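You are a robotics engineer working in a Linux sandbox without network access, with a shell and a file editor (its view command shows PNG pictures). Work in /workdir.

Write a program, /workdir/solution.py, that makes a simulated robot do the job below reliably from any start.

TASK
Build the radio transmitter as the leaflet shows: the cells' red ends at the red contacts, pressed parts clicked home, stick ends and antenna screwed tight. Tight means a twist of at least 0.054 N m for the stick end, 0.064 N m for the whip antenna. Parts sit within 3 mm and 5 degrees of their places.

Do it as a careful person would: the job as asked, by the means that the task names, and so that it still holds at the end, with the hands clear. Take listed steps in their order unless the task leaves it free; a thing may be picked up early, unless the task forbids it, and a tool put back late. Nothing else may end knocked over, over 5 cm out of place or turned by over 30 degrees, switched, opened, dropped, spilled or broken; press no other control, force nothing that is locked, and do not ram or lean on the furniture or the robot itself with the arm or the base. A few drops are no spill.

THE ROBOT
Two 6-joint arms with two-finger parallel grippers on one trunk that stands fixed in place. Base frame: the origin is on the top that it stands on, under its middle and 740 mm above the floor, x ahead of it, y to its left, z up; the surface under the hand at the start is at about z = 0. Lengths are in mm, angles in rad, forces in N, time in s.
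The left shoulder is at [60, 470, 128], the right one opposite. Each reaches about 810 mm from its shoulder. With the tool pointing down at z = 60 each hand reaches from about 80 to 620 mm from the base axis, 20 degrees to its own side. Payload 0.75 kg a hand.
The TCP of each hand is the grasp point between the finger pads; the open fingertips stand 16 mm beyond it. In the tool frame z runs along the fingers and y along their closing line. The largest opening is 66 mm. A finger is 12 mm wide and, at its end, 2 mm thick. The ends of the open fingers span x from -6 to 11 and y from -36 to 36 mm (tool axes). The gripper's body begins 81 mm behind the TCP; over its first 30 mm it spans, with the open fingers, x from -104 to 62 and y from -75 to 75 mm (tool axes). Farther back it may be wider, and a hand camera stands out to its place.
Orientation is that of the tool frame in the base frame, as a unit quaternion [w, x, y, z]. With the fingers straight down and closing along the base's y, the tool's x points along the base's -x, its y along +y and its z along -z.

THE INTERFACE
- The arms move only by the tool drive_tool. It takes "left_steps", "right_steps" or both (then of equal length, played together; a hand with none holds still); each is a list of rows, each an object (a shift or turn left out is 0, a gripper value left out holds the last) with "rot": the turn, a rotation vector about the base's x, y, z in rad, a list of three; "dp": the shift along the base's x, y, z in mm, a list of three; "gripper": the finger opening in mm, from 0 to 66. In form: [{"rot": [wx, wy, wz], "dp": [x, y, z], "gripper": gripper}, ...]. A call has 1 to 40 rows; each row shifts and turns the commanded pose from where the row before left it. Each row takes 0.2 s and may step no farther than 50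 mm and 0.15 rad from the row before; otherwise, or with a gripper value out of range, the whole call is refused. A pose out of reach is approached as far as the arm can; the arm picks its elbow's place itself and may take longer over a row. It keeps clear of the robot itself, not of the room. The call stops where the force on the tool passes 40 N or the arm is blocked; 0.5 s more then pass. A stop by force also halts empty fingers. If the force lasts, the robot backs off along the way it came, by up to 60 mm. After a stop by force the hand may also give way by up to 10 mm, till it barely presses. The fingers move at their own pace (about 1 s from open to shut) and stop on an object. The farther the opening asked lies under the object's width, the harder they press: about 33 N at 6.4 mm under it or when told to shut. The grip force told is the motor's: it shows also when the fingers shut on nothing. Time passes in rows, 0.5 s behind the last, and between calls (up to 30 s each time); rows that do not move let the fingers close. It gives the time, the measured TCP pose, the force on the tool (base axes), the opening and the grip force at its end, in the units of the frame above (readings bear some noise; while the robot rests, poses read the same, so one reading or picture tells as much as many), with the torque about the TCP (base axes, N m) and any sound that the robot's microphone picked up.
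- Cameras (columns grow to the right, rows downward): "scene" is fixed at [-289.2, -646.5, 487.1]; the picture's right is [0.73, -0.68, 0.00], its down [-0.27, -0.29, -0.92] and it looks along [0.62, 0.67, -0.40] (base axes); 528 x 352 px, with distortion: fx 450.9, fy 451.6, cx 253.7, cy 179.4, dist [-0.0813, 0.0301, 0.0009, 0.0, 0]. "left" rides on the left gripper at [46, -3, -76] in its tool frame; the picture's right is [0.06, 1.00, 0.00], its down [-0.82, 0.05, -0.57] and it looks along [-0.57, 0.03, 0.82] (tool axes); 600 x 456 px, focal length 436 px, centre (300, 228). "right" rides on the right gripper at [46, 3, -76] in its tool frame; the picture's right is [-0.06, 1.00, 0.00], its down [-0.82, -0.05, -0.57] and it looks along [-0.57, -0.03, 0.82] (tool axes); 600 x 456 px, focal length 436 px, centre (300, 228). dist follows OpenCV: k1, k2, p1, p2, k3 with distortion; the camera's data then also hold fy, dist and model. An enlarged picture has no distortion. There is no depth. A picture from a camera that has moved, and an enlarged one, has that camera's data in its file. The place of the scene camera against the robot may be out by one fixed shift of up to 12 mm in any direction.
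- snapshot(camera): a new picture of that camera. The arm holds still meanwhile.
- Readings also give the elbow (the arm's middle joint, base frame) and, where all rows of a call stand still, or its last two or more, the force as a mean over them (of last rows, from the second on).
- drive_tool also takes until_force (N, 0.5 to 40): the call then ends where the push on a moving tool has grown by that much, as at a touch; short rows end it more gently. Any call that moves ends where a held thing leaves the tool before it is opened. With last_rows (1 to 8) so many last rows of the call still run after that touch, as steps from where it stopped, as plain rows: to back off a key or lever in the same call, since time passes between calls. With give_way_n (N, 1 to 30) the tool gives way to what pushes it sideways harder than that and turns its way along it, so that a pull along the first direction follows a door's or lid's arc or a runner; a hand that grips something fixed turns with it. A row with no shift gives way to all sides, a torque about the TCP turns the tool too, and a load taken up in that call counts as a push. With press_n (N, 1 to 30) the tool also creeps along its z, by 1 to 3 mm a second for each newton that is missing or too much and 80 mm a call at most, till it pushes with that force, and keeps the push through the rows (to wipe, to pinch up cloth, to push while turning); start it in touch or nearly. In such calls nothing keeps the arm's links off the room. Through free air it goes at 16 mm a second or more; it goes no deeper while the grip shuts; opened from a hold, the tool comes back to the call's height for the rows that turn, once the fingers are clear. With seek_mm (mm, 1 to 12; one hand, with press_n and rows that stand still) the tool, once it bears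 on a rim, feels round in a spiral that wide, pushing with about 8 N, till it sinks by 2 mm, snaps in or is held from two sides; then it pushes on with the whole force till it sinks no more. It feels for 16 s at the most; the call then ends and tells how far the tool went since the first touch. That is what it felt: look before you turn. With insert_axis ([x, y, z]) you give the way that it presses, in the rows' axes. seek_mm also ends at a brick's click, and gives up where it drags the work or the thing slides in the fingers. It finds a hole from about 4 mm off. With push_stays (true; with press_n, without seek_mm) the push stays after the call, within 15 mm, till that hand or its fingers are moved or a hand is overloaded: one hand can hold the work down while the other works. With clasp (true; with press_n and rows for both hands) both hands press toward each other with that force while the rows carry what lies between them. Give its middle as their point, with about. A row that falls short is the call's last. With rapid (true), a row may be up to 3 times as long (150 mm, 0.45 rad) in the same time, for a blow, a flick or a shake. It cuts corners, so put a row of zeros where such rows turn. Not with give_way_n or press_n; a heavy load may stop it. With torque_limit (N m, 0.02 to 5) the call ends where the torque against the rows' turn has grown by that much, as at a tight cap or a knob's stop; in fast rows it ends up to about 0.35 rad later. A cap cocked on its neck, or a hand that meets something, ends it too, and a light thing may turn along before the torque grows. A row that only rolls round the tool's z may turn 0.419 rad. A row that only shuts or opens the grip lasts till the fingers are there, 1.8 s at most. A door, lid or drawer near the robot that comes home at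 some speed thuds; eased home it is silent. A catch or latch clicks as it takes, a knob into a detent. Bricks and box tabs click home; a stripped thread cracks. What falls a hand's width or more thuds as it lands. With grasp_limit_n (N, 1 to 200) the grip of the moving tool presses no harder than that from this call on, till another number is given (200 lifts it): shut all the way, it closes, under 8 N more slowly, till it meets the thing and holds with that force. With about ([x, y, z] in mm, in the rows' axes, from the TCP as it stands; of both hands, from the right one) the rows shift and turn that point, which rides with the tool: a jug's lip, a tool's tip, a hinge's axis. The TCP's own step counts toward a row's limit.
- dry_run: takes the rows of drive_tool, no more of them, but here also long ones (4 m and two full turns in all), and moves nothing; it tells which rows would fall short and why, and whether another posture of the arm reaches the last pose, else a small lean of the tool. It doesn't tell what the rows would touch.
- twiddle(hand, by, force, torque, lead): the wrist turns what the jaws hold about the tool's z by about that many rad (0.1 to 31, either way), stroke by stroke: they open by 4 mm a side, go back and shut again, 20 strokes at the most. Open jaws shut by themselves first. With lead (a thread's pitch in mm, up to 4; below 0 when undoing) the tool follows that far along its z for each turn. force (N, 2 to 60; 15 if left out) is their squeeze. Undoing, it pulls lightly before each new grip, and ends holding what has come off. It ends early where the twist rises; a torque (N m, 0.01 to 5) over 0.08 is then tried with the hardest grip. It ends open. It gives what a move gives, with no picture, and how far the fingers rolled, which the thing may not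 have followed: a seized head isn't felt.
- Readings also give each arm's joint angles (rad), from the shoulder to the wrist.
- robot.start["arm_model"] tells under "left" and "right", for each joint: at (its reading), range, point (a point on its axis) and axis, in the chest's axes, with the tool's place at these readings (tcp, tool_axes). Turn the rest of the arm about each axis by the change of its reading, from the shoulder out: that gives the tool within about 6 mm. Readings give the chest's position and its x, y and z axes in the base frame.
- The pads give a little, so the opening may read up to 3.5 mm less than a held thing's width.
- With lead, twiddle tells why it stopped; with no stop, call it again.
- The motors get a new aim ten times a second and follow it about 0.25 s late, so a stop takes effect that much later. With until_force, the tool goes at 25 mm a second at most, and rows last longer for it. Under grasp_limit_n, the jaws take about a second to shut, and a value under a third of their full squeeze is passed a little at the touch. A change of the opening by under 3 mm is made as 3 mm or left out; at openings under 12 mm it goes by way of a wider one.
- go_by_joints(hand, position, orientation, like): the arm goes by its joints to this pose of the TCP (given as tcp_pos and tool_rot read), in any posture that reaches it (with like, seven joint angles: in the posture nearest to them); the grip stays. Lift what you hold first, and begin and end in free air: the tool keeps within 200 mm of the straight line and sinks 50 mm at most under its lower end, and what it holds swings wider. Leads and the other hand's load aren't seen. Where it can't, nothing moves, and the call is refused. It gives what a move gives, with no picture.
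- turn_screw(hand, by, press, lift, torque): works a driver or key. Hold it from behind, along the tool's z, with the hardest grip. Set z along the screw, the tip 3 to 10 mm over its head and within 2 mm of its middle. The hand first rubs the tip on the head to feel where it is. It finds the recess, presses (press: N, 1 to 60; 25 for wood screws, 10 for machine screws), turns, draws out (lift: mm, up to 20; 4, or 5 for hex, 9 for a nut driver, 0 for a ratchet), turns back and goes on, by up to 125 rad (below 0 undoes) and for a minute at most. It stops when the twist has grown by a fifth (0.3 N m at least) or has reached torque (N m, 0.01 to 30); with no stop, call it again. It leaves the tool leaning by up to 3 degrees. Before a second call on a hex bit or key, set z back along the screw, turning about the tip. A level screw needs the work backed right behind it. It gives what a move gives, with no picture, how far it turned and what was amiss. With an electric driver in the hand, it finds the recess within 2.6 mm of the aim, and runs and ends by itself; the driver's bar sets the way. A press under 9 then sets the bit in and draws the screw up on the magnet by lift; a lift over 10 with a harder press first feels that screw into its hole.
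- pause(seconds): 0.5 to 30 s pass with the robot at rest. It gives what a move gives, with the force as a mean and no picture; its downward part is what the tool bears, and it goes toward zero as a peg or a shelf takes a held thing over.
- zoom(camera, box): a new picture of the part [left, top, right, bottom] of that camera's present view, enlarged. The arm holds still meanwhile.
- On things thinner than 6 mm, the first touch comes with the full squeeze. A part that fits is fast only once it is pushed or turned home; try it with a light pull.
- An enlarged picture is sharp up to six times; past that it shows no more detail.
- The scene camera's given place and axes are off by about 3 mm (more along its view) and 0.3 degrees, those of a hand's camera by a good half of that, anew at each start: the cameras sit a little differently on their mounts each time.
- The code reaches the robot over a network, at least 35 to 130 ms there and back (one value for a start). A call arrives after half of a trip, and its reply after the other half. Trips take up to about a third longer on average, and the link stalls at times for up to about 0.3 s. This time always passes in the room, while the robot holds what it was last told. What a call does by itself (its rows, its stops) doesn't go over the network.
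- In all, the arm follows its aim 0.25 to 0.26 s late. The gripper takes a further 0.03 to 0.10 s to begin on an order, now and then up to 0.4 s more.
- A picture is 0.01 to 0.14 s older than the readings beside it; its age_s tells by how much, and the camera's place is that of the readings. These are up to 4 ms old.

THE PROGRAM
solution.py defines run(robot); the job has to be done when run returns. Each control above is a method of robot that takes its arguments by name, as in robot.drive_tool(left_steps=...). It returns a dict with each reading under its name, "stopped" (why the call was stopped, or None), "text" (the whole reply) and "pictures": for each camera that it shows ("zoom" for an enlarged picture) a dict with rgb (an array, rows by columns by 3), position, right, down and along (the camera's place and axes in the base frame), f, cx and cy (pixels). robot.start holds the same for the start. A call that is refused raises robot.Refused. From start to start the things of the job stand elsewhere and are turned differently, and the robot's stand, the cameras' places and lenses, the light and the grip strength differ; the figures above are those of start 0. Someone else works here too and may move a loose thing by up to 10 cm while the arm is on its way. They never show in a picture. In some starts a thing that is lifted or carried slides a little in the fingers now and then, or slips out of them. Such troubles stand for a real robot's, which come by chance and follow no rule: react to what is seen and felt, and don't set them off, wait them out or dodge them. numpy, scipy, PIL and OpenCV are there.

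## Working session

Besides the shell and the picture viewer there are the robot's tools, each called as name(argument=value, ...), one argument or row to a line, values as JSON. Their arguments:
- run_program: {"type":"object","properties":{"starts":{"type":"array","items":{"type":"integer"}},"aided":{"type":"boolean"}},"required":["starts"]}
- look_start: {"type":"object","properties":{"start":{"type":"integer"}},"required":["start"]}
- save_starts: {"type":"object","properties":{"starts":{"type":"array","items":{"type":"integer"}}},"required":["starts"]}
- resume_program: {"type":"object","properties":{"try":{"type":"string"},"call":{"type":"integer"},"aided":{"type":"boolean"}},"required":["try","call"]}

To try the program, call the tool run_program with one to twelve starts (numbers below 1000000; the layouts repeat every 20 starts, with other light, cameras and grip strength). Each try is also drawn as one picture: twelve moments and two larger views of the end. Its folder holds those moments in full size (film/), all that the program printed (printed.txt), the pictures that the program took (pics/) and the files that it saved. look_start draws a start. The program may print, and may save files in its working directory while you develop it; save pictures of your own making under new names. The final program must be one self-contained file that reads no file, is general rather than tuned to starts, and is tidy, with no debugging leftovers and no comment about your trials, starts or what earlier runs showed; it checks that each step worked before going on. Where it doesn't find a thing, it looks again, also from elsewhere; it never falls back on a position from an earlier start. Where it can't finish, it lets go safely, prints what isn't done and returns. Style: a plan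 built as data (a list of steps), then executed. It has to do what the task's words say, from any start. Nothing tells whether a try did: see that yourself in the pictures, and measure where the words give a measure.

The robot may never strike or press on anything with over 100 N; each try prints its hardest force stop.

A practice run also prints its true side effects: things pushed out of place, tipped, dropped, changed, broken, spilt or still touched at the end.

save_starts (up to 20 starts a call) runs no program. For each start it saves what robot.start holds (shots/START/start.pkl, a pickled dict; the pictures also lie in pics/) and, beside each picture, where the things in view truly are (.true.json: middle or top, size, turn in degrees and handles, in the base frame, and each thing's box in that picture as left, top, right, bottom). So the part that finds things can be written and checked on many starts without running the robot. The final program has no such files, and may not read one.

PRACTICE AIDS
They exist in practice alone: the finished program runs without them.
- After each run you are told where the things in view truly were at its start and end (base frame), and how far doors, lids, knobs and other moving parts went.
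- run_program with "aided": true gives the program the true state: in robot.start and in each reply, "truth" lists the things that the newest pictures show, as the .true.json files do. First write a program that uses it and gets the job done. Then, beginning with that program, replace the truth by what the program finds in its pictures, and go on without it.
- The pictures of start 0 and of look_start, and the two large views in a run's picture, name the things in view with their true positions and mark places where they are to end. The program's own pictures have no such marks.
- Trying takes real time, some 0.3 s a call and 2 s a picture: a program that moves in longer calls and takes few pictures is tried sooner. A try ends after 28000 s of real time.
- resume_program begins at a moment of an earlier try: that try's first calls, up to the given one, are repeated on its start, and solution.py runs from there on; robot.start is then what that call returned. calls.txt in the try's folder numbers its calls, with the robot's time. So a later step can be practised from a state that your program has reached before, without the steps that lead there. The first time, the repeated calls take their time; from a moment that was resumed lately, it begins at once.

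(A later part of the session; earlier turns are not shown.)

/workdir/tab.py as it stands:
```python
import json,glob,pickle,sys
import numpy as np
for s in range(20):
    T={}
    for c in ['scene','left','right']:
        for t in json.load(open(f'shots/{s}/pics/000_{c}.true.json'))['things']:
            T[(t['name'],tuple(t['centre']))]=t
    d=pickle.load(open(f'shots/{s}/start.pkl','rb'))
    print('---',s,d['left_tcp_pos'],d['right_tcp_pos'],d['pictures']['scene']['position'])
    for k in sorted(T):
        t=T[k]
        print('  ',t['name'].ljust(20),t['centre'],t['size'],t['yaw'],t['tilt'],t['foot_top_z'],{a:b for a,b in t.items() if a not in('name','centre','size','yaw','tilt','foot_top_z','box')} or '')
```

```bash
cd /workdir; python3 tab.py | tail -n +191; python3 -c "
import pickle,numpy as np
from PIL import Image
for g in range(2):
  ims=[pickle.load(open(f'shots/{s}/start.pkl','rb'))['pictures']['scene']['rgb'] for s in range(g*10,g*10+10)]
  ims+= [ims[0]*0]*2
  Image.fromarray(np.vstack([np.hstack(ims[i*3:i*3+3]) for i in range(4)])).save(f'pics/scenes{g}.png')
"
```

```text
   screen               [279.0, 363.0, 12.0] [58.0, 30.0, 12.0] -154.0 0 [6.0, 18.0] 
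   stick end            [342.0, -140.0, 16.0] [12.0, 12.0, 20.0] -91.0 0 [6.0, 26.0] 
   stick end            [348.0, -218.0, 11.0] [12.0, 12.0, 20.0] 11.0 90 [3.0, 19.0] 
   transmitter case     [273.0, 84.0, 22.0] [188.0, 132.0, 43.0] 29.0 0 [0.0, 43.0] 
   transmitter leaflet  [619.0, 40.0, 133.0] [420.0, 193.0, 265.0] -88.0 0 [0.0, 265.0] 
   trim knob            [294.0, -172.0, 13.0] [17.0, 17.0, 15.0] -118.0 0 [6.0, 21.0] 
   trim knob            [333.0, -180.0, 13.0] [17.0, 17.0, 15.0] 6.0 0 [6.0, 21.0] 
   whip antenna         [408.0, -300.0, 40.0] [15.0, 15.0, 69.0] -91.0 0 [6.0, 75.0] 
--- 12 [340.0, 88.9, 215.2] [317.3, -154.0, 244.0] [159.9 827.9 424.1]
   blue gimbal          [430.0, -212.0, 28.0] [46.0, 46.0, 44.0] -89.0 0 [6.0, 50.0] 
   face plate           [410.0, 312.0, 19.0] [176.0, 132.0, 20.0] -88.0 0 [10.0, 29.0] 
   face plate tray      [374.0, 311.0, 7.0] [230.0, 240.0, 14.0] -88.0 0 [0.0, 14.0] 
   gimbal tray          [359.0, -200.0, 8.0] [230.0, 240.0, 16.0] -89.0 0 [0.0, 16.0] 
   radio module         [300.0, 258.0, 14.0] [28.0, 36.0, 18.0] -88.0 0 [6.0, 23.0] 
   red gimbal           [427.0, -151.0, 28.0] [46.0, 46.0, 44.0] -93.0 0 [6.0, 50.0] 
   round cell           [256.0, -99.0, 18.0] [65.0, 18.0, 18.0] -28.0 10 [4.0, 32.0] 
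   round cell           [291.0, -190.0, 17.0] [65.0, 18.0, 18.0] -76.0 13 [4.0, 31.0] 
   screen               [294.0, 353.0, 12.0] [58.0, 30.0, 12.0] -88.0 0 [6.0, 18.0] 
   stick end            [358.0, -122.0, 16.0] [12.0, 12.0, 20.0] -89.0 0 [6.0, 26.0] 
   stick end            [359.0, -170.0, 16.0] [12.0, 12.0, 20.0] -89.0 0 [6.0, 26.0] 
   transmitter case     [385.0, 53.0, 22.0] [188.0, 132.0, 43.0] -112.0 0 [0.0, 43.0] 
   transmitter leaflet  [624.0, 90.0, 133.0] [420.0, 193.0, 265.0] -90.0 0 [0.0, 265.0] 
   trim knob            [269.0, -269.0, 13.0] [17.0, 17.0, 15.0] 123.0 0 [6.0, 21.0] 
   trim knob            [400.0, -260.0, 13.0] [17.0, 17.0, 15.0] 106.0 0 [6.0, 21.0] 
   whip antenna         [431.0, -278.0, 40.0] [15.0, 15.0, 69.0] -89.0 0 [6.0, 75.0] 
--- 13 [347.8, 54.9, 215.1] [315.9, -158.5, 272.1] [  52.3 -777.4  386.3]
   blue gimbal          [336.0, -282.0, 28.0] [46.0, 46.0, 44.0] -79.0 0 [6.0, 50.0] 
   face plate           [338.0, 321.0, 20.0] [176.0, 132.0, 20.0] 75.0 1 [8.0, 32.0] 
   face plate tray      [291.0, 266.0, 7.0] [230.0, 240.0, 14.0] -92.0 0 [0.0, 14.0] 
   gimbal tray          [296.0, -252.0, 8.0] [230.0, 240.0, 16.0] -105.0 0 [0.0, 16.0] 
   radio module         [213.0, 219.0, 14.0] [28.0, 36.0, 18.0] -92.0 0 [6.0, 23.0] 
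   red gimbal           [380.0, -206.0, 28.0] [46.0, 46.0, 44.0] -105.0 0 [6.0, 50.0] 
   round cell           [161.0, -144.0, 9.0] [65.0, 18.0, 18.0] 133.0 34 [-4.0, 22.0] 
   round cell           [212.0, -283.0, 19.0] [65.0, 18.0, 18.0] -105.0 7 [8.0, 29.0] 
   stick end            [273.0, -214.0, 11.0] [12.0, 12.0, 20.0] 135.0 90 [3.0, 19.0] 
   stick end            [354.0, -116.0, 6.0] [12.0, 12.0, 20.0] -64.0 90 [-2.0, 14.0] 
   transmitter case     [348.0, 36.0, 22.0] [188.0, 132.0, 43.0] 0.0 0 [0.0, 43.0] 
   transmitter leaflet  [560.0, 21.0, 133.0] [420.0, 193.0, 265.0] -89.0 0 [0.0, 265.0] 
   trim knob            [339.0, -170.0, 13.0] [17.0, 17.0, 15.0] 102.0 0 [6.0, 21.0] 
   trim knob            [431.0, -286.0, 8.0] [17.0, 17.0, 15.0] -99.0 0 [0.0, 15.0] 
   whip antenna         [343.0, -347.0, 40.0] [15.0, 15.0, 69.0] -105.0 0 [6.0, 75.0] 
--- 14 [339.7, 94.0, 215.3] [317.4, -153.6, 216.5] [ 102.2 -717.3  519.4]
   blue gimbal          [348.0, -258.0, 28.0] [46.0, 46.0, 44.0] -13.0 0 [6.0, 50.0] 
   face plate           [369.0, 321.0, 19.0] [176.0, 132.0, 20.0] -101.0 0 [10.0, 29.0] 
   face plate tray      [334.0, 328.0, 7.0] [230.0, 240.0, 14.0] -101.0 0 [0.0, 14.0] 
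   gimbal tray          [382.0, -227.0, 8.0] [230.0, 240.0, 16.0] -90.0 0 [0.0, 16.0] 
   radio module         [238.0, 331.0, 14.0] [28.0, 36.0, 18.0] -12.0 0 [6.0, 23.0] 
   red gimbal           [452.0, -161.0, 28.0] [46.0, 46.0, 44.0] -90.0 0 [6.0, 50.0] 
   round cell           [220.0, -176.0, 9.0] [65.0, 18.0, 18.0] 175.0 0 [0.0, 18.0] 
   round cell           [222.0, -265.0, 9.0] [65.0, 18.0, 18.0] -3.0 0 [0.0, 18.0] 
   screen               [260.0, 422.0, 12.0] [58.0, 30.0, 12.0] 56.0 0 [6.0, 18.0] 
   stick end            [351.0, -130.0, 12.0] [12.0, 12.0, 20.0] 84.0 90 [6.0, 18.0] 
   stick end            [369.0, -199.0, 12.0] [12.0, 12.0, 20.0] -111.0 90 [6.0, 18.0] 
   transmitter case     [368.0, 73.0, 22.0] [188.0, 132.0, 43.0] -165.0 0 [0.0, 43.0] 
   transmitter leaflet  [626.0, 20.0, 133.0] [420.0, 193.0, 265.0] -90.0 0 [0.0, 265.0] 
   trim knob            [242.0, -320.0, 8.0] [17.0, 17.0, 15.0] -140.0 0 [0.0, 15.0] 
   trim knob            [483.0, -266.0, 13.0] [17.0, 17.0, 15.0] -79.0 0 [6.0, 21.0] 
   whip antenna         [452.0, -307.0, 40.0] [15.0, 15.0, 69.0] -90.0 0 [6.0, 75.0] 
--- 15 [344.8, 72.2, 213.7] [284.1, -210.5, 314.9] [-597.9  760.5  484.8]
   blue gimbal          [390.0, -259.0, 28.0] [46.0, 46.0, 44.0] -90.0 0 [6.0, 50.0] 
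   face plate           [335.0, 242.0, 19.0] [176.0, 132.0, 20.0] -99.0 0 [10.0, 29.0] 
   face plate tray      [299.0, 248.0, 7.0] [230.0, 240.0, 14.0] -99.0 0 [0.0, 14.0] 
   gimbal tray          [320.0, -245.0, 8.0] [230.0, 240.0, 16.0] -90.0 0 [0.0, 16.0] 
   radio module         [165.0, 274.0, 9.0] [28.0, 36.0, 18.0] 174.0 0 [0.0, 18.0] 
   red gimbal           [390.0, -179.0, 28.0] [46.0, 46.0, 44.0] -90.0 0 [6.0, 50.0] 
   round cell           [167.0, -181.0, 9.0] [65.0, 18.0, 18.0] -178.0 0 [0.0, 18.0] 
   round cell           [176.0, -322.0, 9.0] [65.0, 18.0, 18.0] 90.0 0 [0.0, 18.0] 
   screen               [229.0, 305.0, 12.0] [58.0, 30.0, 12.0] -99.0 0 [6.0, 18.0] 
   stick end            [294.0, -232.0, 12.0] [12.0, 12.0, 20.0] -48.0 90 [6.0, 18.0] 
   stick end            [342.0, -163.0, 12.0] [12.0, 12.0, 20.0] 69.0 90 [6.0, 18.0] 
   transmitter case     [277.0, -3.0, 22.0] [188.0, 132.0, 43.0] -85.0 0 [0.0, 43.0] 
   transmitter leaflet  [558.0, 19.0, 133.0] [420.0, 193.0, 265.0] -89.0 0 [0.0, 265.0] 
   trim knob            [312.0, -178.0, 13.0] [17.0, 17.0, 15.0] -124.0 0 [6.0, 21.0] 
   trim knob            [427.0, -292.0, 13.0] [17.0, 17.0, 15.0] -153.0 0 [6.0, 21.0] 
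   whip antenna         [390.0, -325.0, 40.0] [15.0, 15.0, 69.0] -90.0 0 [6.0, 75.0] 
--- 16 [340.8, 89.0, 215.6] [362.7, -204.6, 216.5] [-297.7 -478.2  425.7]
   blue gimbal          [422.0, -212.0, 28.0] [46.0, 46.0, 44.0] -90.0 0 [6.0, 50.0] 
   face plate           [385.0, 308.0, 19.0] [176.0, 132.0, 20.0] -93.0 0 [10.0, 29.0] 
   face plate tray      [349.0, 310.0, 7.0] [230.0, 240.0, 14.0] -93.0 0 [0.0, 14.0] 
   gimbal tray          [352.0, -198.0, 8.0] [230.0, 240.0, 16.0] -90.0 0 [0.0, 16.0] 
   radio module         [265.0, 286.0, 14.0] [28.0, 36.0, 18.0] -62.0 0 [6.0, 23.0] 
   red gimbal           [321.0, -276.0, 28.0] [46.0, 46.0, 44.0] 18.0 0 [6.0, 50.0] 
   round cell           [217.0, -169.0, 9.0] [65.0, 18.0, 18.0] 86.0 0 [0.0, 18.0] 
   round cell           [283.0, -191.0, 17.0] [65.0, 18.0, 18.0] -84.0 12 [4.0, 30.0] 
   screen               [274.0, 359.0, 12.0] [58.0, 30.0, 12.0] -93.0 0 [6.0, 18.0] 
   stick end            [322.0, -154.0, 11.0] [12.0, 12.0, 20.0] -29.0 90 [3.0, 19.0] 
   stick end            [352.0, -168.0, 16.0] [12.0, 12.0, 20.0] -90.0 0 [6.0, 26.0] 
   transmitter case     [359.0, 42.0, 22.0] [188.0, 132.0, 43.0] 97.0 0 [0.0, 43.0] 
   transmitter leaflet  [602.0, 19.0, 133.0] [420.0, 193.0, 265.0] -93.0 0 [0.0, 265.0] 
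   trim knob            [216.0, -237.0, 8.0] [17.0, 17.0, 15.0] 174.0 0 [0.0, 15.0] 
   trim knob            [216.0, -102.0, 8.0] [17.0, 17.0, 15.0] 98.0 0 [0.0, 15.0] 
   whip antenna         [422.0, -278.0, 40.0] [15.0, 15.0, 69.0] -90.0 0 [6.0, 75.0] 
--- 17 [344.8, 72.3, 214.9] [293.6, -195.9, 266.3] [ -105.5 -1089.9   482.7]
   blue gimbal          [304.0, -265.0, 28.0] [46.0, 46.0, 44.0] 28.0 0 [6.0, 50.0] 
   face plate           [332.0, 284.0, 19.0] [176.0, 132.0, 20.0] -81.0 0 [10.0, 29.0] 
   face plate tray      [297.0, 278.0, 7.0] [230.0, 240.0, 14.0] -81.0 0 [0.0, 14.0] 
   gimbal tray          [300.0, -245.0, 8.0] [230.0, 240.0, 16.0] -90.0 0 [0.0, 16.0] 
   red gimbal           [370.0, -179.0, 28.0] [46.0, 46.0, 44.0] -90.0 0 [6.0, 50.0] 
   round cell           [203.0, -322.0, 17.0] [65.0, 18.0, 18.0] 62.0 15 [3.0, 30.0] 
   round cell           [243.0, -184.0, 14.0] [65.0, 18.0, 18.0] -146.0 56 [2.0, 27.0] 
   screen               [213.0, 310.0, 12.0] [58.0, 30.0, 12.0] -81.0 0 [6.0, 18.0] 
   stick end            [300.0, -215.0, 16.0] [12.0, 12.0, 20.0] -90.0 0 [6.0, 26.0] 
   stick end            [306.0, -124.0, 6.0] [12.0, 12.0, 20.0] -90.0 90 [-2.0, 13.0] 
   transmitter case     [267.0, 16.0, 22.0] [188.0, 132.0, 43.0] -170.0 0 [0.0, 43.0] 
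   transmitter leaflet  [563.0, 72.0, 133.0] [420.0, 193.0, 265.0] -89.0 0 [0.0, 265.0] 
   trim knob            [264.0, -347.0, 13.0] [17.0, 17.0, 15.0] 12.0 0 [6.0, 21.0] 
   trim knob            [408.0, -290.0, 13.0] [17.0, 17.0, 15.0] 136.0 0 [6.0, 21.0] 
   whip antenna         [370.0, -325.0, 40.0] [15.0, 15.0, 69.0] -90.0 0 [6.0, 75.0] 
--- 18 [345.5, 66.5, 214.9] [352.8, -222.9, 216.4] [-365.7  606.5  319. ]
   blue gimbal          [384.0, -252.0, 28.0] [46.0, 46.0, 44.0] -88.0 0 [6.0, 50.0] 
   face plate           [345.0, 297.0, 20.0] [176.0, 132.0, 20.0] 173.0 1 [8.0, 32.0] 
   face plate tray      [280.0, 242.0, 7.0] [230.0, 240.0, 14.0] -89.0 0 [0.0, 14.0] 
   gimbal tray          [313.0, -240.0, 8.0] [230.0, 240.0, 16.0] -88.0 0 [0.0, 16.0] 
   radio module         [189.0, 156.0, 14.0] [28.0, 36.0, 18.0] 20.0 0 [6.0, 23.0] 
   red gimbal           [301.0, -273.0, 28.0] [46.0, 46.0, 44.0] 113.0 0 [6.0, 50.0] 
   round cell           [167.0, -189.0, 9.0] [65.0, 18.0, 18.0] 95.0 0 [0.0, 18.0] 
   round cell           [208.0, -246.0, 19.0] [65.0, 18.0, 18.0] 20.0 7 [5.0, 32.0] 
   screen               [201.0, 286.0, 12.0] [58.0, 30.0, 12.0] -89.0 0 [6.0, 18.0] 
   stick end            [275.0, -212.0, 12.0] [12.0, 12.0, 20.0] 24.0 90 [6.0, 18.0] 
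   stick end            [311.0, -162.0, 16.0] [12.0, 12.0, 20.0] -88.0 0 [6.0, 26.0] 
   transmitter case     [219.0, 1.0, 22.0] [188.0, 132.0, 43.0] -31.0 0 [0.0, 43.0] 
   transmitter leaflet  [554.0, -27.0, 133.0] [420.0, 193.0, 265.0] -91.0 0 [0.0, 265.0] 
   trim knob            [171.0, -362.0, 8.0] [17.0, 17.0, 15.0] -111.0 0 [0.0, 15.0] 
   whip antenna         [386.0, -317.0, 40.0] [15.0, 15.0, 69.0] -88.0 0 [6.0, 75.0] 
--- 19 [350.3, 39.9, 214.5] [273.2, -224.5, 302.4] [-268.8  531.6  431.2]
   blue gimbal          [421.0, -276.0, 28.0] [46.0, 46.0, 44.0] -85.0 0 [6.0, 50.0] 
   face plate           [373.0, 225.0, 19.0] [176.0, 132.0, 20.0] -99.0 0 [10.0, 29.0] 
   face plate tray      [337.0, 231.0, 7.0] [230.0, 240.0, 14.0] -99.0 0 [0.0, 14.0] 
   gimbal tray          [350.0, -268.0, 8.0] [230.0, 240.0, 16.0] -85.0 0 [0.0, 16.0] 
   radio module         [255.0, 194.0, 14.0] [28.0, 36.0, 18.0] -99.0 0 [6.0, 23.0] 
   red gimbal           [415.0, -196.0, 28.0] [46.0, 46.0, 44.0] -85.0 0 [6.0, 50.0] 
   round cell           [240.0, -194.0, 18.0] [65.0, 18.0, 18.0] 130.0 20 [3.0, 33.0] 
   round cell           [272.0, -424.0, 9.0] [65.0, 18.0, 18.0] -175.0 0 [0.0, 18.0] 
   screen               [267.0, 288.0, 12.0] [58.0, 30.0, 12.0] -99.0 0 [6.0, 18.0] 
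   stick end            [340.0, -225.0, 11.0] [12.0, 12.0, 20.0] -55.0 90 [3.0, 19.0] 
   stick end            [362.0, -194.0, 11.0] [12.0, 12.0, 20.0] -101.0 90 [3.0, 19.0] 
   transmitter case     [375.0, -8.0, 22.0] [188.0, 132.0, 43.0] 164.0 0 [0.0, 43.0] 
   transmitter leaflet  [606.0, -78.0, 133.0] [420.0, 193.0, 265.0] -89.0 0 [0.0, 265.0] 
   trim knob            [336.0, -302.0, 13.0] [17.0, 17.0, 15.0] -35.0 0 [6.0, 21.0] 
   trim knob            [467.0, -352.0, 13.0] [17.0, 17.0, 15.0] 163.0 0 [6.0, 21.0] 
   whip antenna         [427.0, -341.0, 40.0] [15.0, 15.0, 69.0] -85.0 0 [6.0, 75.0] 
```

View /workdir/pics/scenes0.png

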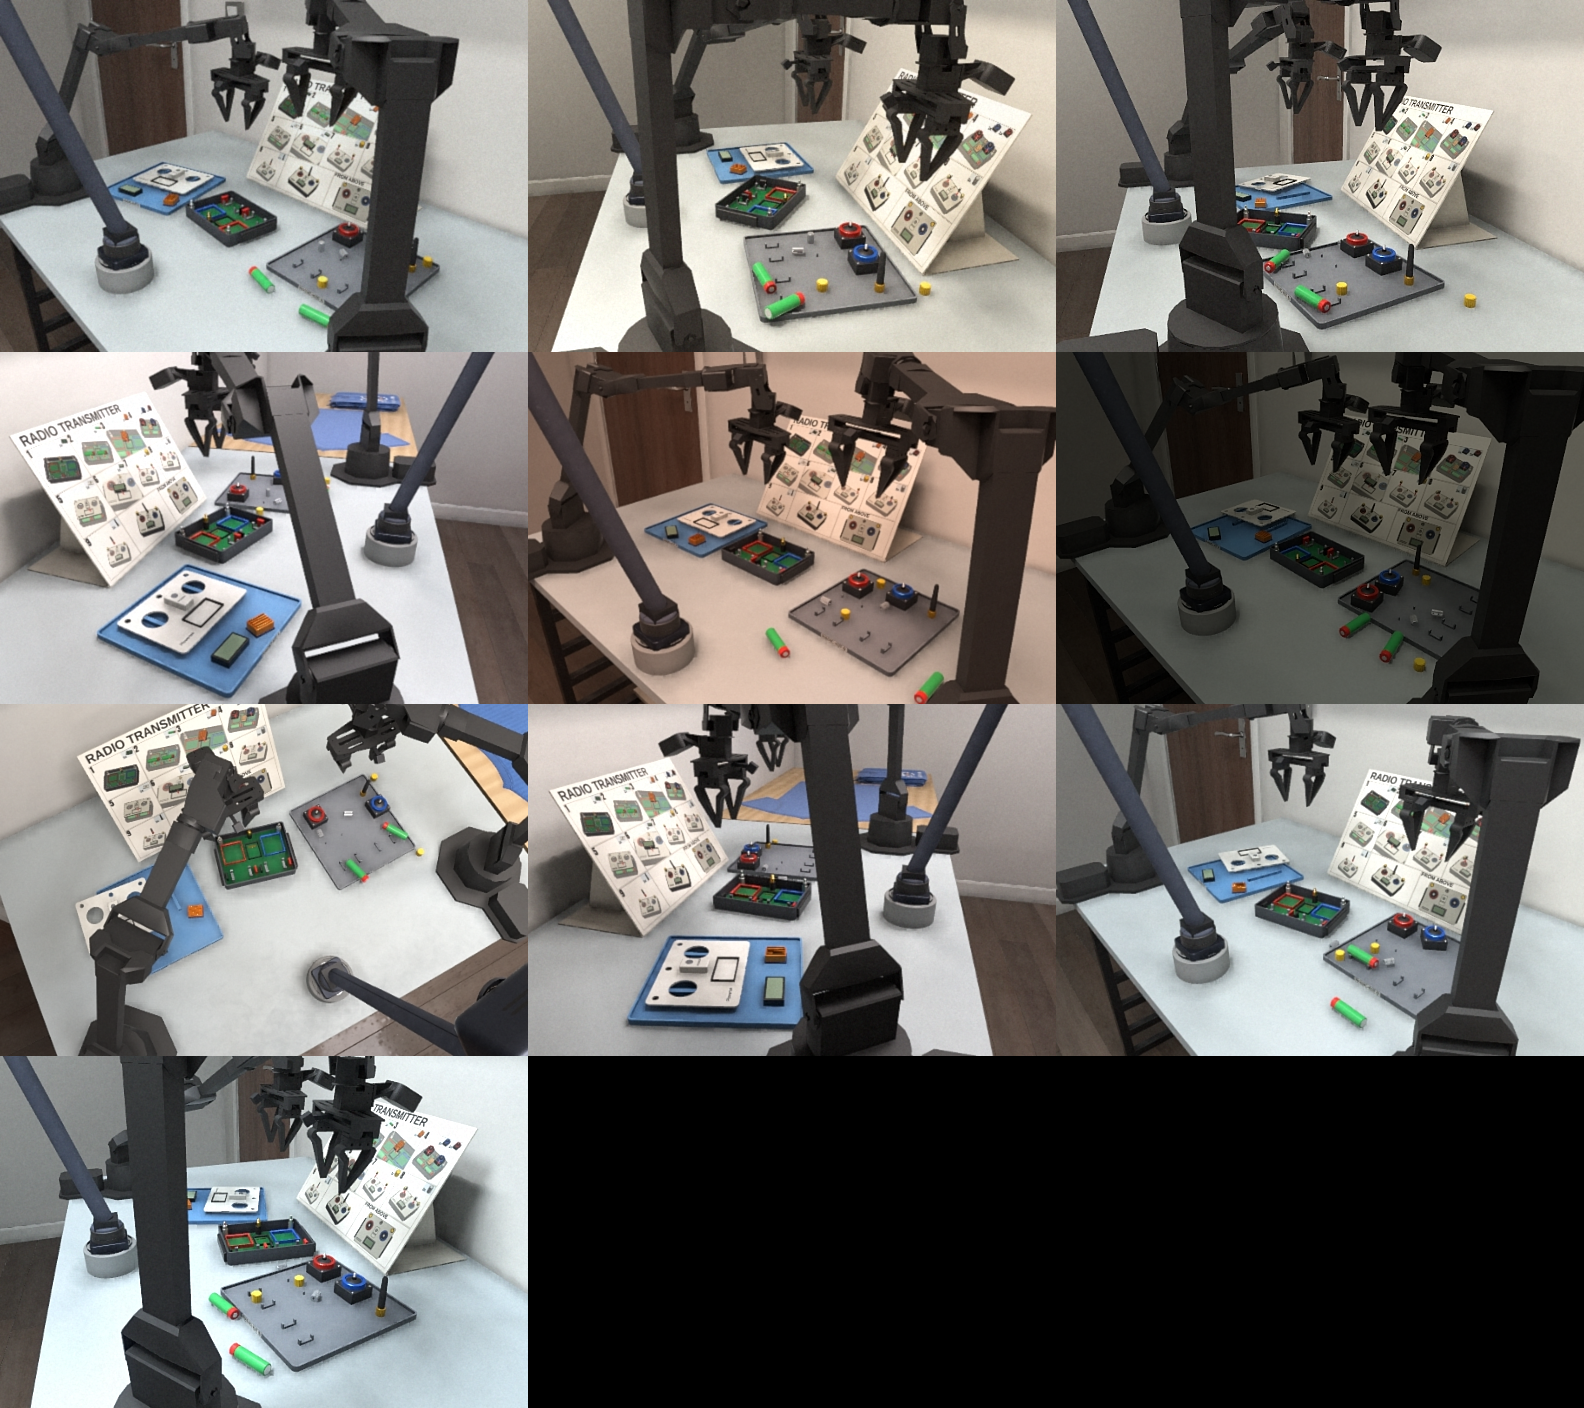

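View /workdir/pics/scenes1.png

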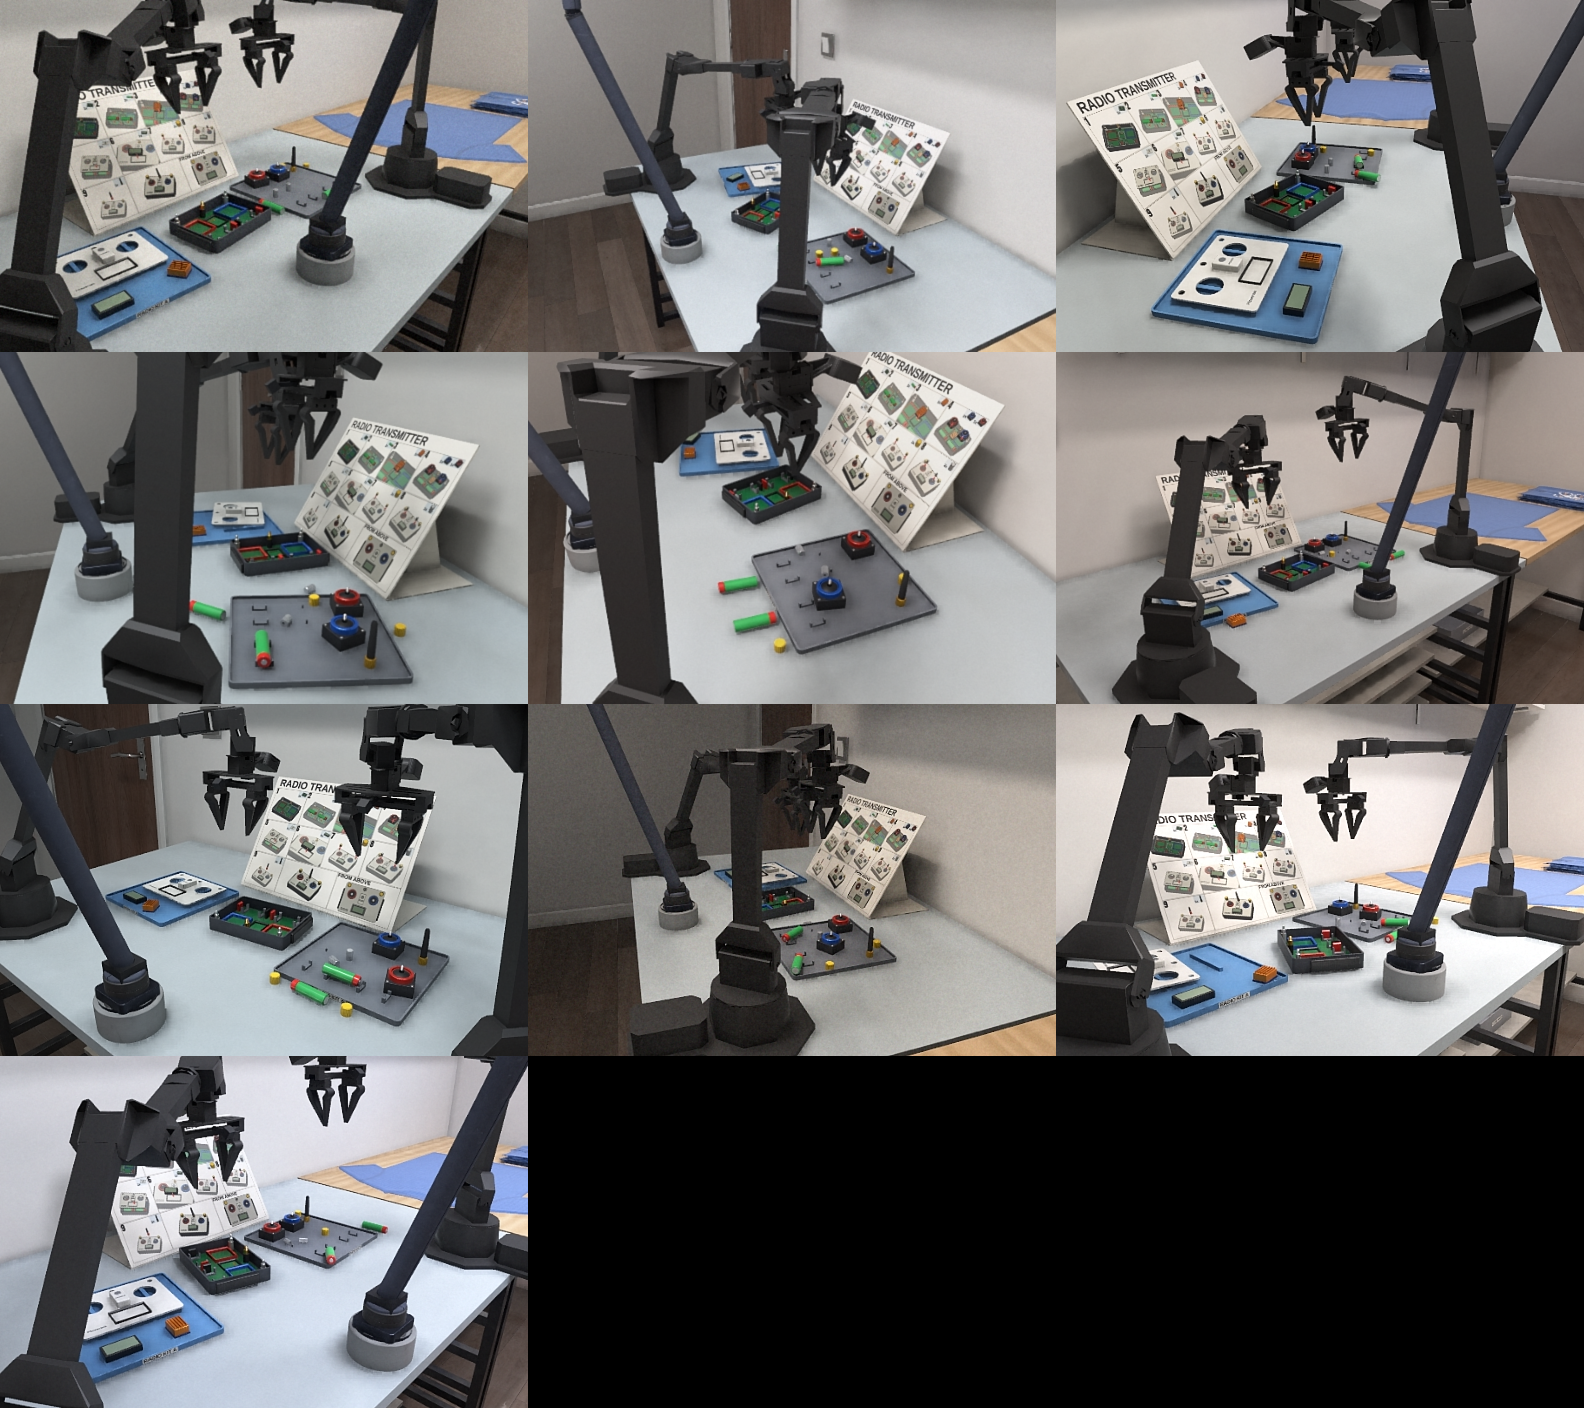

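```bash
mkdir -p /workdir/dev; cd /workdir; cat > dev/base.py <<'E'
import numpy as np, cv2, pickle, json, time
from scipy.spatial.transform import Rotation as Rot
DOWN=np.diag([-1.,1.,-1.])
def q2R(q): return Rot.from_quat([q[1],q[2],q[3],q[0]]).as_matrix()
def rv(v): return Rot.from_rotvec(v).as_matrix()
def Rz(a): return rv([0,0,a])
class H:
    def __init__(s,robot):
        s.r=robot; s.last=robot.start; s.n=0
    def pose(s,h): return np.array(s.last[h+'_tcp_pos'],float),q2R(s.last[h+'_tool_rot'])
    def go(s,h,p,R,g=None,step=40,**kw):
        p0,R0=s.pose(h); d=np.array(p)-p0; w=Rot.from_matrix(R@R0.T).as_rotvec()
        n=int(max(1,np.ceil(np.linalg.norm(d)/step),np.ceil(np.linalg.norm(w)/0.13)))
        row={'dp':list(d/n),'rot':list(w/n)}
        if g is not None: row['gripper']=g
        s.last=s.r.drive_tool(**{h+'_steps':[row]*n},**kw)
        return s.last
    def snap(s,c,name):
        r=s.r.snapshot(camera=c); pickle.dump(r,open(name+'.pkl','wb')); return r
    def zoom(s,c,box,name):
        r=s.r.zoom(camera=c,box=box); pickle.dump(r,open(name+'.pkl','wb')); return r
E
cat dev/base.py > solution.py; cat >> solution.py <<'E'
def run(robot):
    h=H(robot)
    print(robot.start.get('truth'))
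    r=h.go('left',[330,250,250],DOWN); print(r['text']); print(r.keys(), r['pictures'].keys())
    r=h.go('right',[300,-20,280],rv([0,-0.33,0])@DOWN); print(r['text'])
    r=h.snap('right','leaf'); print(r['text'],r.keys())
    for i in range(3):
        for j in range(3):
            r=h.zoom('right',[60+i*160,j*140,60+i*160+200,j*140+152],f'leaf{i}{j}')
    print(r['text'],{k:(v if k!='rgb' else v.shape) for k,v in r['pictures']['zoom'].items()})
    r=h.go('right',[250,30,160],rv([0,0.6,0])@DOWN); print(r['text'])
    r=h.snap('right','case'); print(r.get('truth'))
E
```

```text
(no output)
```

run_program(
  starts=[0],
  aided=true,
)

```text
start 0: the program ran to its end; ended at 6 s after 14 calls; force stops 0; side effects: none; picture: runs/003_start0/film.png
truly, at the start (base frame, mm): transmitter case middle [273.0, 32.0, 22.0], turned 84.0 degrees; red gimbal middle [395.0, -198.0, 28.0], turned -90.0 degrees; blue gimbal middle [318.0, -327.0, 28.0], turned 140.0 degrees; face plate middle [303.0, 302.0, 19.0], turned -74.0 degrees; screen middle [181.0, 314.0, 12.0], turned -74.0 degrees; radio module middle [225.0, 193.0, 14.0], turned 120.0 degrees; stick end middle [325.0, -185.0, 16.0], turned -90.0 degrees; trim knob middle [238.0, -260.0, 13.0], turned 175.0 degrees; round cell middle [169.0, -178.0, 9.0], turned 76.0 degrees; stick end middle [341.0, -229.0, 12.0], turned -171.0 degrees; trim knob middle [433.0, -356.0, 13.0], turned -27.0 degrees; round cell middle [166.0, -311.0, 9.0], turned -83.0 degrees; whip antenna middle [395.0, -344.0, 40.0], turned -90.0 degrees; transmitter leaflet middle [562.0, -17.0, 133.0], turned -90.0 degrees; gimbal tray middle [325.0, -263.0, 8.0], turned -90.0 degrees; face plate tray middle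 [268.0, 292.0, 7.0], turned -74.0 degrees
truly, at the end (base frame, mm): transmitter case middle [273.0, 32.0, 22.0], turned 84.0 degrees; red gimbal middle [395.0, -198.0, 28.0], turned -90.0 degrees; blue gimbal middle [318.0, -327.0, 28.0], turned 140.0 degrees; face plate middle [303.0, 302.0, 19.0], turned -74.0 degrees; screen middle [181.0, 314.0, 12.0], turned -74.0 degrees; radio module middle [225.0, 193.0, 14.0], turned 120.0 degrees; stick end middle [325.0, -185.0, 16.0], turned -90.0 degrees; trim knob middle [238.0, -260.0, 13.0], turned 175.0 degrees; round cell middle [169.0, -178.0, 9.0], turned 76.0 degrees; trim knob middle [433.0, -356.0, 13.0], turned -27.0 degrees; round cell middle [166.0, -311.0, 9.0], turned -83.0 degrees; whip antenna middle [395.0, -344.0, 40.0], turned -90.0 degrees; face plate tray middle [268.0, 292.0, 7.0], turned -74.0 degrees; transmitter leaflet middle [562.0, -17.0, 133.0], turned -90.0 degrees; gimbal tray middle [325.0, -263.0, 8.0], turned -90.0 degrees
.0
right_finger_force: 0.1
right_joint angles: [1.103, 0.85, 0.0, 0.241, 0.127, 2.096, 1.173]
right_elbow: [179.0, -233.9, 281.0]
right hand out of reach, approached as far as the arm can: row 5 (row 5: the arm is stretched; short by 17.0 mm and 0.122 rad)
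right joints allow a turn about the tool's z of: [1.745, -4.189]
chest position: [0.2, -0.1, 127.9]
chest axes: [[1.0, 0.0, 0.0], [0.0, 1.0, 0.0], [0.0, 0.0, 1.0]]
[{'name': 'transmitter case', 'centre': [273.0, 32.0, 22.0], 'size': [188.0, 132.0, 43.0], 'yaw': 84.0, 'tilt': 0, 'foot_top_z': [0.0, 43.0]}, {'name': 'red gimbal', 'centre': [395.0, -198.0, 28.0], 'size': [46.0, 46.0, 44.0], 'yaw': -90.0, 'tilt': 0, 'foot_top_z': [6.0, 50.0]}, {'name': 'face plate', 'centre': [303.0, 302.0, 19.0], 'size': [176.0, 132.0, 20.0], 'yaw': -74.0, 'tilt': 0, 'foot_top_z': [10.0, 29.0]}, {'name': 'screen', 'centre': [181.0, 314.0, 12.0], 'size': [58.0, 30.0, 12.0], 'yaw': -74.0, 'tilt': 0, 'foot_top_z': [6.0, 18.0]}, {'name': 'radio module', 'centre': [225.0, 193.0, 14.0], 'size': [28.0, 36.0, 18.0], 'yaw': 120.0, 'tilt': 0, 'foot_top_z': [6.0, 23.0]}, {'name': 'stick end', 'centre': [325.0, -185.0, 16.0], 'size': [12.0, 12.0, 20.0], 'yaw': -90.0, 'tilt': 0, 'foot_top_z': [6.0, 26.0]}, {'name': 'trim knob', 'centre': [238.0, -260.0, 13.0], 'size': [17.0, 17.0, 15.0], 'yaw': 175.0, 'tilt': 0, 'foot_top_z': [6.0, 21.0]}, {'name': 'round cell', 'centre': [169.0, -178.0, 9.0], 'size': [65.0, 18.0, 18.0], 'yaw': 76.0, 'tilt': 159, 'foot_top_z': [-3.0, 21.0]}, {'name': 'stick end', 'centre': [341.0, -229.0, 12.0], 'size': [12.0, 12.0, 20.0], 'yaw': -171.0, 'tilt': 90, 'foot_top_z': [6.0, 18.0]}, {'name': 'trim knob', 'centre': [433.0, -356.0, 13.0], 'size': [17.0, 17.0, 15.0], 'yaw': -27.0, 'tilt': 0, 'foot_top_z': [6.0, 21.0]}, {'name': 'round cell', 'centre': [166.0, -311.0, 9.0], 'size': [65.0, 18.0, 18.0], 'yaw': -83.0, 'tilt': 0, 'foot_top_z': [0.0, 18.0]}, {'name': 'whip antenna', 'centre': [395.0, -344.0, 40.0], 'size': [15.0, 15.0, 69.0], 'yaw': -90.0, 'tilt': 0, 'foot_top_z': [6.0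, 75.0]}, {'name': 'face plate tray', 'centre': [268.0, 292.0, 7.0], 'size': [230.0, 240.0, 14.0], 'yaw': -74.0, 'tilt': 0, 'foot_top_z': [0.0, 14.0]}, {'name': 'transmitter leaflet', 'centre': [562.0, -17.0, 133.0], 'size': [420.0, 193.0, 265.0], 'yaw': -90.0, 'tilt': 0, 'foot_top_z': [0.0, 265.0]}, {'name': 'gimbal tray', 'centre': [325.0, -263.0, 8.0], 'size': [230.0, 240.0, 16.0], 'yaw': -90.0, 'tilt': 0, 'foot_top_z': [0.0, 16.0]}]
```

```bash
cd /workdir; ls -R runs/003_start0 | head -80; cat runs/003_start0/calls.txt; cut -c1-300 runs/003_start0/printed.txt
```

```text
runs/003_start0:
calls.txt
case.pkl
film
film.png
leaf.pkl
leaf00.pkl
leaf01.pkl
leaf02.pkl
leaf10.pkl
leaf11.pkl
leaf12.pkl
leaf20.pkl
leaf21.pkl
leaf22.pkl
pics
printed.txt
solution.py

runs/003_start0/film:
00_0s.png
01_0s.png
02_0s.png
03_6s.png
04_6s.png
05_6s.png
06_6s.png
07_6s.png
08_6s.png
09_6s.png
10_6s.png
11_6s.png

runs/003_start0/pics:
000_left.json
000_left.png
000_right.json
000_right.png
000_scene.json
000_scene.png
003_right.json
003_right.png
004_zoom.json
004_zoom.png
005_zoom.json
005_zoom.png
006_zoom.json
006_zoom.png
007_zoom.json
007_zoom.png
008_zoom.json
008_zoom.png
009_zoom.json
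009_zoom.png
010_zoom.json
010_zoom.png
011_zoom.json
011_zoom.png
012_zoom.json
012_zoom.png
015_right.json
015_right.png
1 1.6 s drive_tool
2 3.4 s drive_tool
3 3.5 s snapshot
4 3.6 s zoom
5 3.7 s zoom
6 3.8 s zoom
7 3.9 s zoom
8 4.0 s zoom
9 4.1 s zoom
10 4.2 s zoom
11 4.3 s zoom
12 4.4 s zoom
13 6.0 s drive_tool
14 6.2 s snapshot
[{'name': 'transmitter case', 'centre': [273.0, 32.0, 22.0], 'size': [188.0, 132.0, 43.0], 'yaw': 84.0, 'tilt': 0, 'foot_top_z': [0.0, 43.0]}, {'name': 'red gimbal', 'centre': [395.0, -198.0, 28.0], 'size': [46.0, 46.0, 44.0], 'yaw': -90.0, 'tilt': 0, 'foot_top_z': [6.0, 50.0]}, {'name': 'blue gimba
time: 1.6
left_tcp_pos: [331.1, 247.8, 251.7]
left_tool_rot: [-0.003, -0.002, 1.0, -0.001]
left_contact_force: [5.5, -4.8, 2.3]
left_torque: [-0.06, -0.1, 0.03]
left_width: 66.0
left_finger_force: 0.1
left_joint angles: [0.684, -0.024, 0.0, 1.522, 0.005, 1.649, 0.688]
left_elbow: [100.0, 436.9, 429.0]
right_tcp_pos: [300.9, -184.9, 288.4]
right_tool_rot: [-0.004, -0.002, 1.0, -0.005]
right_contact_force: [-1.5, -1.7, -1.3]
right_torque: [0.07, 0.01, 0.01]
right_width: 66.0
right_finger_force: 0.0
right_joint angles: [0.869, 0.08, 0.0, 1.269, 0.0, 1.806, 0.864]
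right_elbow: [114.0, -405.9, 421.9]
left joints allow a turn about the tool's z of: [3.665, -2.269]
chest position: [0.2, -0.1, 127.9]
chest axes: [[1.0, 0.0, 0.0], [0.0, 1.0, 0.0], [0.0, 0.0, 1.0]]
dict_keys(['stopped', 'text', 'time', 'left_tcp_pos', 'left_tool_rot', 'left_contact_force', 'left_torque', 'left_width', 'left_finger_force', 'left_joint angles', 'left_elbow', 'right_tcp_pos', 'right_tool_rot', 'right_contact_force', 'right_torque', 'right_width', 'right_finger_force', 'right_join
time: 3.4
left_tcp_pos: [330.2, 248.6, 251.8]
left_tool_rot: [-0.003, -0.002, 1.0, 0.0]
left_contact_force: [6.1, -4.5, 1.0]
left_torque: [-0.06, -0.12, -0.01]
left_width: 66.0
left_finger_force: 0.1
left_joint angles: [0.684, -0.028, 0.0, 1.525, 0.005, 1.649, 0.688]
left_elbow: [99.8, 437.9, 430.0]
right_tcp_pos: [298.8, -20.2, 277.1]
right_tool_rot: [0.162, -0.004, 0.987, -0.002]
right_contact_force: [-1.9, -4.6, -2.1]
right_torque: [-0.08, 0.1, -0.04]
right_width: 66.0
right_finger_force: 0.1
right_joint angles: [1.199, 0.536, 0.0, 0.658, -0.312, 1.819, 1.094]
right_elbow: [134.1, -280.1, 355.9]
right joints allow a turn about the tool's z of: [1.92, -4.014]
chest position: [0.2, -0.1, 127.9]
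chest axes: [[1.0, 0.0, 0.0], [0.0, 1.0, 0.0], [0.0, 0.0, 1.0]]
taken dict_keys(['stopped', 'text', 'taken', 'truth', 'pictures'])
3.00 times; it has an f, cx and cy of its own {'position': array([230.8, -17.8, 334.5]), 'right': array([0.0544, 0.9985, 0.0125]), 'down': array([ 0.5861, -0.0421,  0.8092]), 'along': array([ 0.8084, -0.0367, -0.5874]), 'f': 1308.0, 'cx': -240.0, 'cy': -156.0, 'age_s': 0.025, 'rgb': (456, 600, 3)}
time: 6.0
left_tcp_pos: [330.0, 248.8, 251.9]
left_tool_rot: [-0.003, -0.002, 1.0, 0.0]
left_contact_force: [5.7, -4.3, 1.8]
left_torque: [-0.05, -0.1, 0.01]
left_width: 66.0
left_finger_force: 0.0
left_joint angles: [0.684, -0.028, 0.0, 1.525, 0.005, 1.649, 0.688]
left_elbow: [99.8, 437.9, 430.0]
right_tcp_pos: [275.4, 4.8, 221.2]
right_tool_rot: [-0.06, 0.005, 0.998, 0.002]
right_contact_force: [0.2, 0.2, 0.4]
right_torque: [-0.17, 0.02, 0.02]
right_width: 66.0
right_finger_force: 0.1
right_joint angles: [1.103, 0.85, 0.0, 0.241, 0.127, 2.096, 1.173]
right_elbow: [179.0, -233.9, 281.0]
right hand out of reach, approached as far as the arm can: row 5 (row 5: the arm is stretched; short by 17.0 mm and 0.122 rad)
right joints allow a turn about the tool's z of: [1.745, -4.189]
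chest position: [0.2, -0.1, 127.9]
chest axes: [[1.0, 0.0, 0.0], [0.0, 1.0, 0.0], [0.0, 0.0, 1.0]]
[{'name': 'transmitter case', 'centre': [273.0, 32.0, 22.0], 'size': [188.0, 132.0, 43.0], 'yaw': 84.0, 'tilt': 0, 'foot_top_z': [0.0, 43.0]}, {'name': 'red gimbal', 'centre': [395.0, -198.0, 28.0], 'size': [46.0, 46.0, 44.0], 'yaw': -90.0, 'tilt': 0, 'foot_top_z': [6.0, 50.0]}, {'name': 'face plate
```

View /workdir/runs/003_start0/film.png

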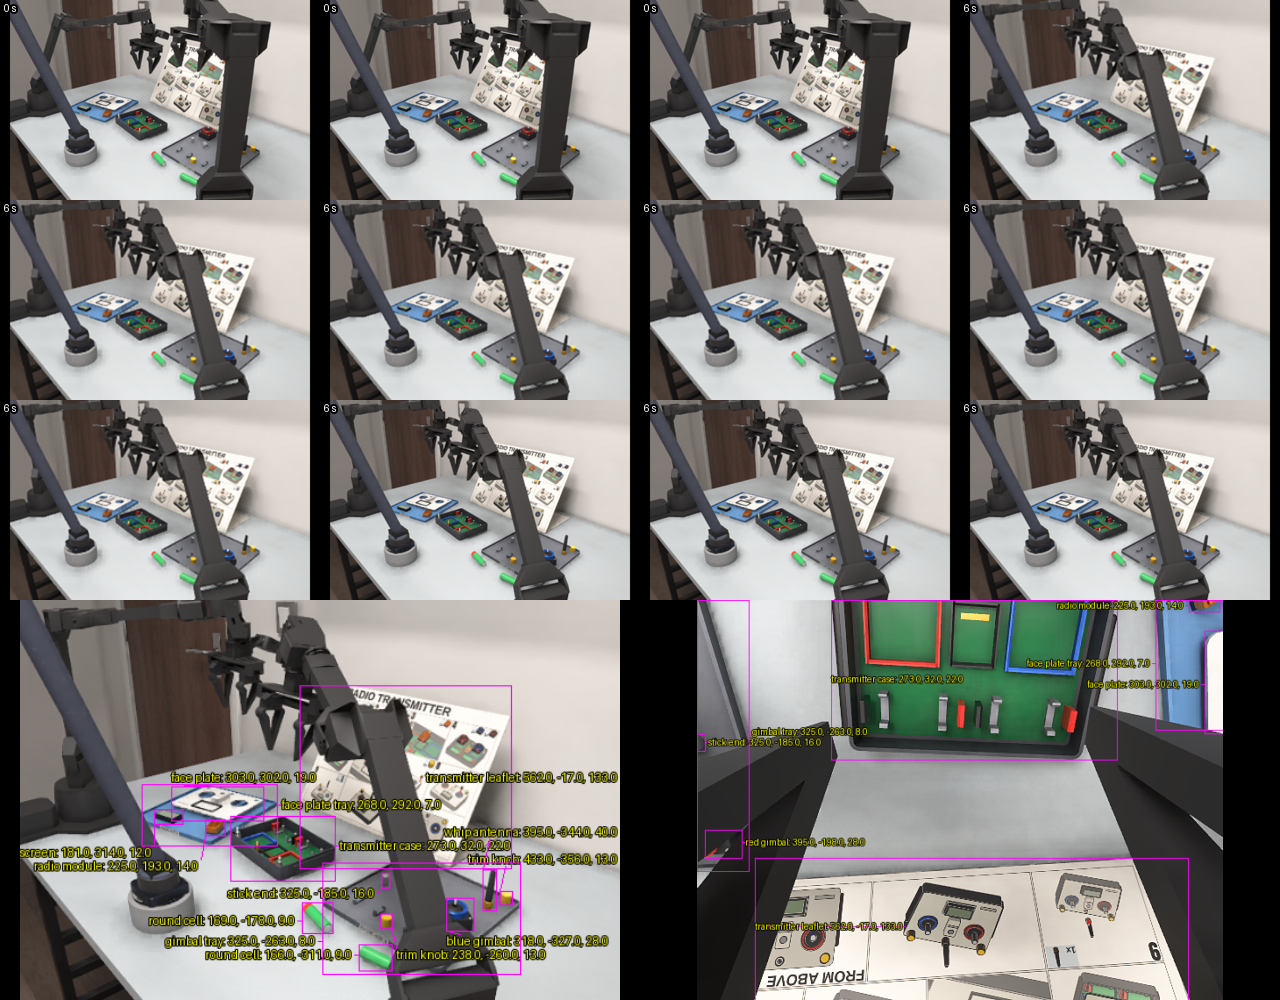

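```bash
cd /workdir; python3 -c "
import pickle,numpy as np
from PIL import Image
d='runs/003_start0/'
big=np.zeros((1400,1600,3),np.uint8)
for i in range(3):
  for j in range(3):
    p=pickle.load(open(d+f'leaf{i}{j}.pkl','rb'))['pictures']['zoom']
    big[j*420:j*420+456,i*480:i*480+600]=p['rgb']
Image.fromarray(big[::-1,::-1]).save('pics/leaf_big.png')
"
```

```text
(no output)
```

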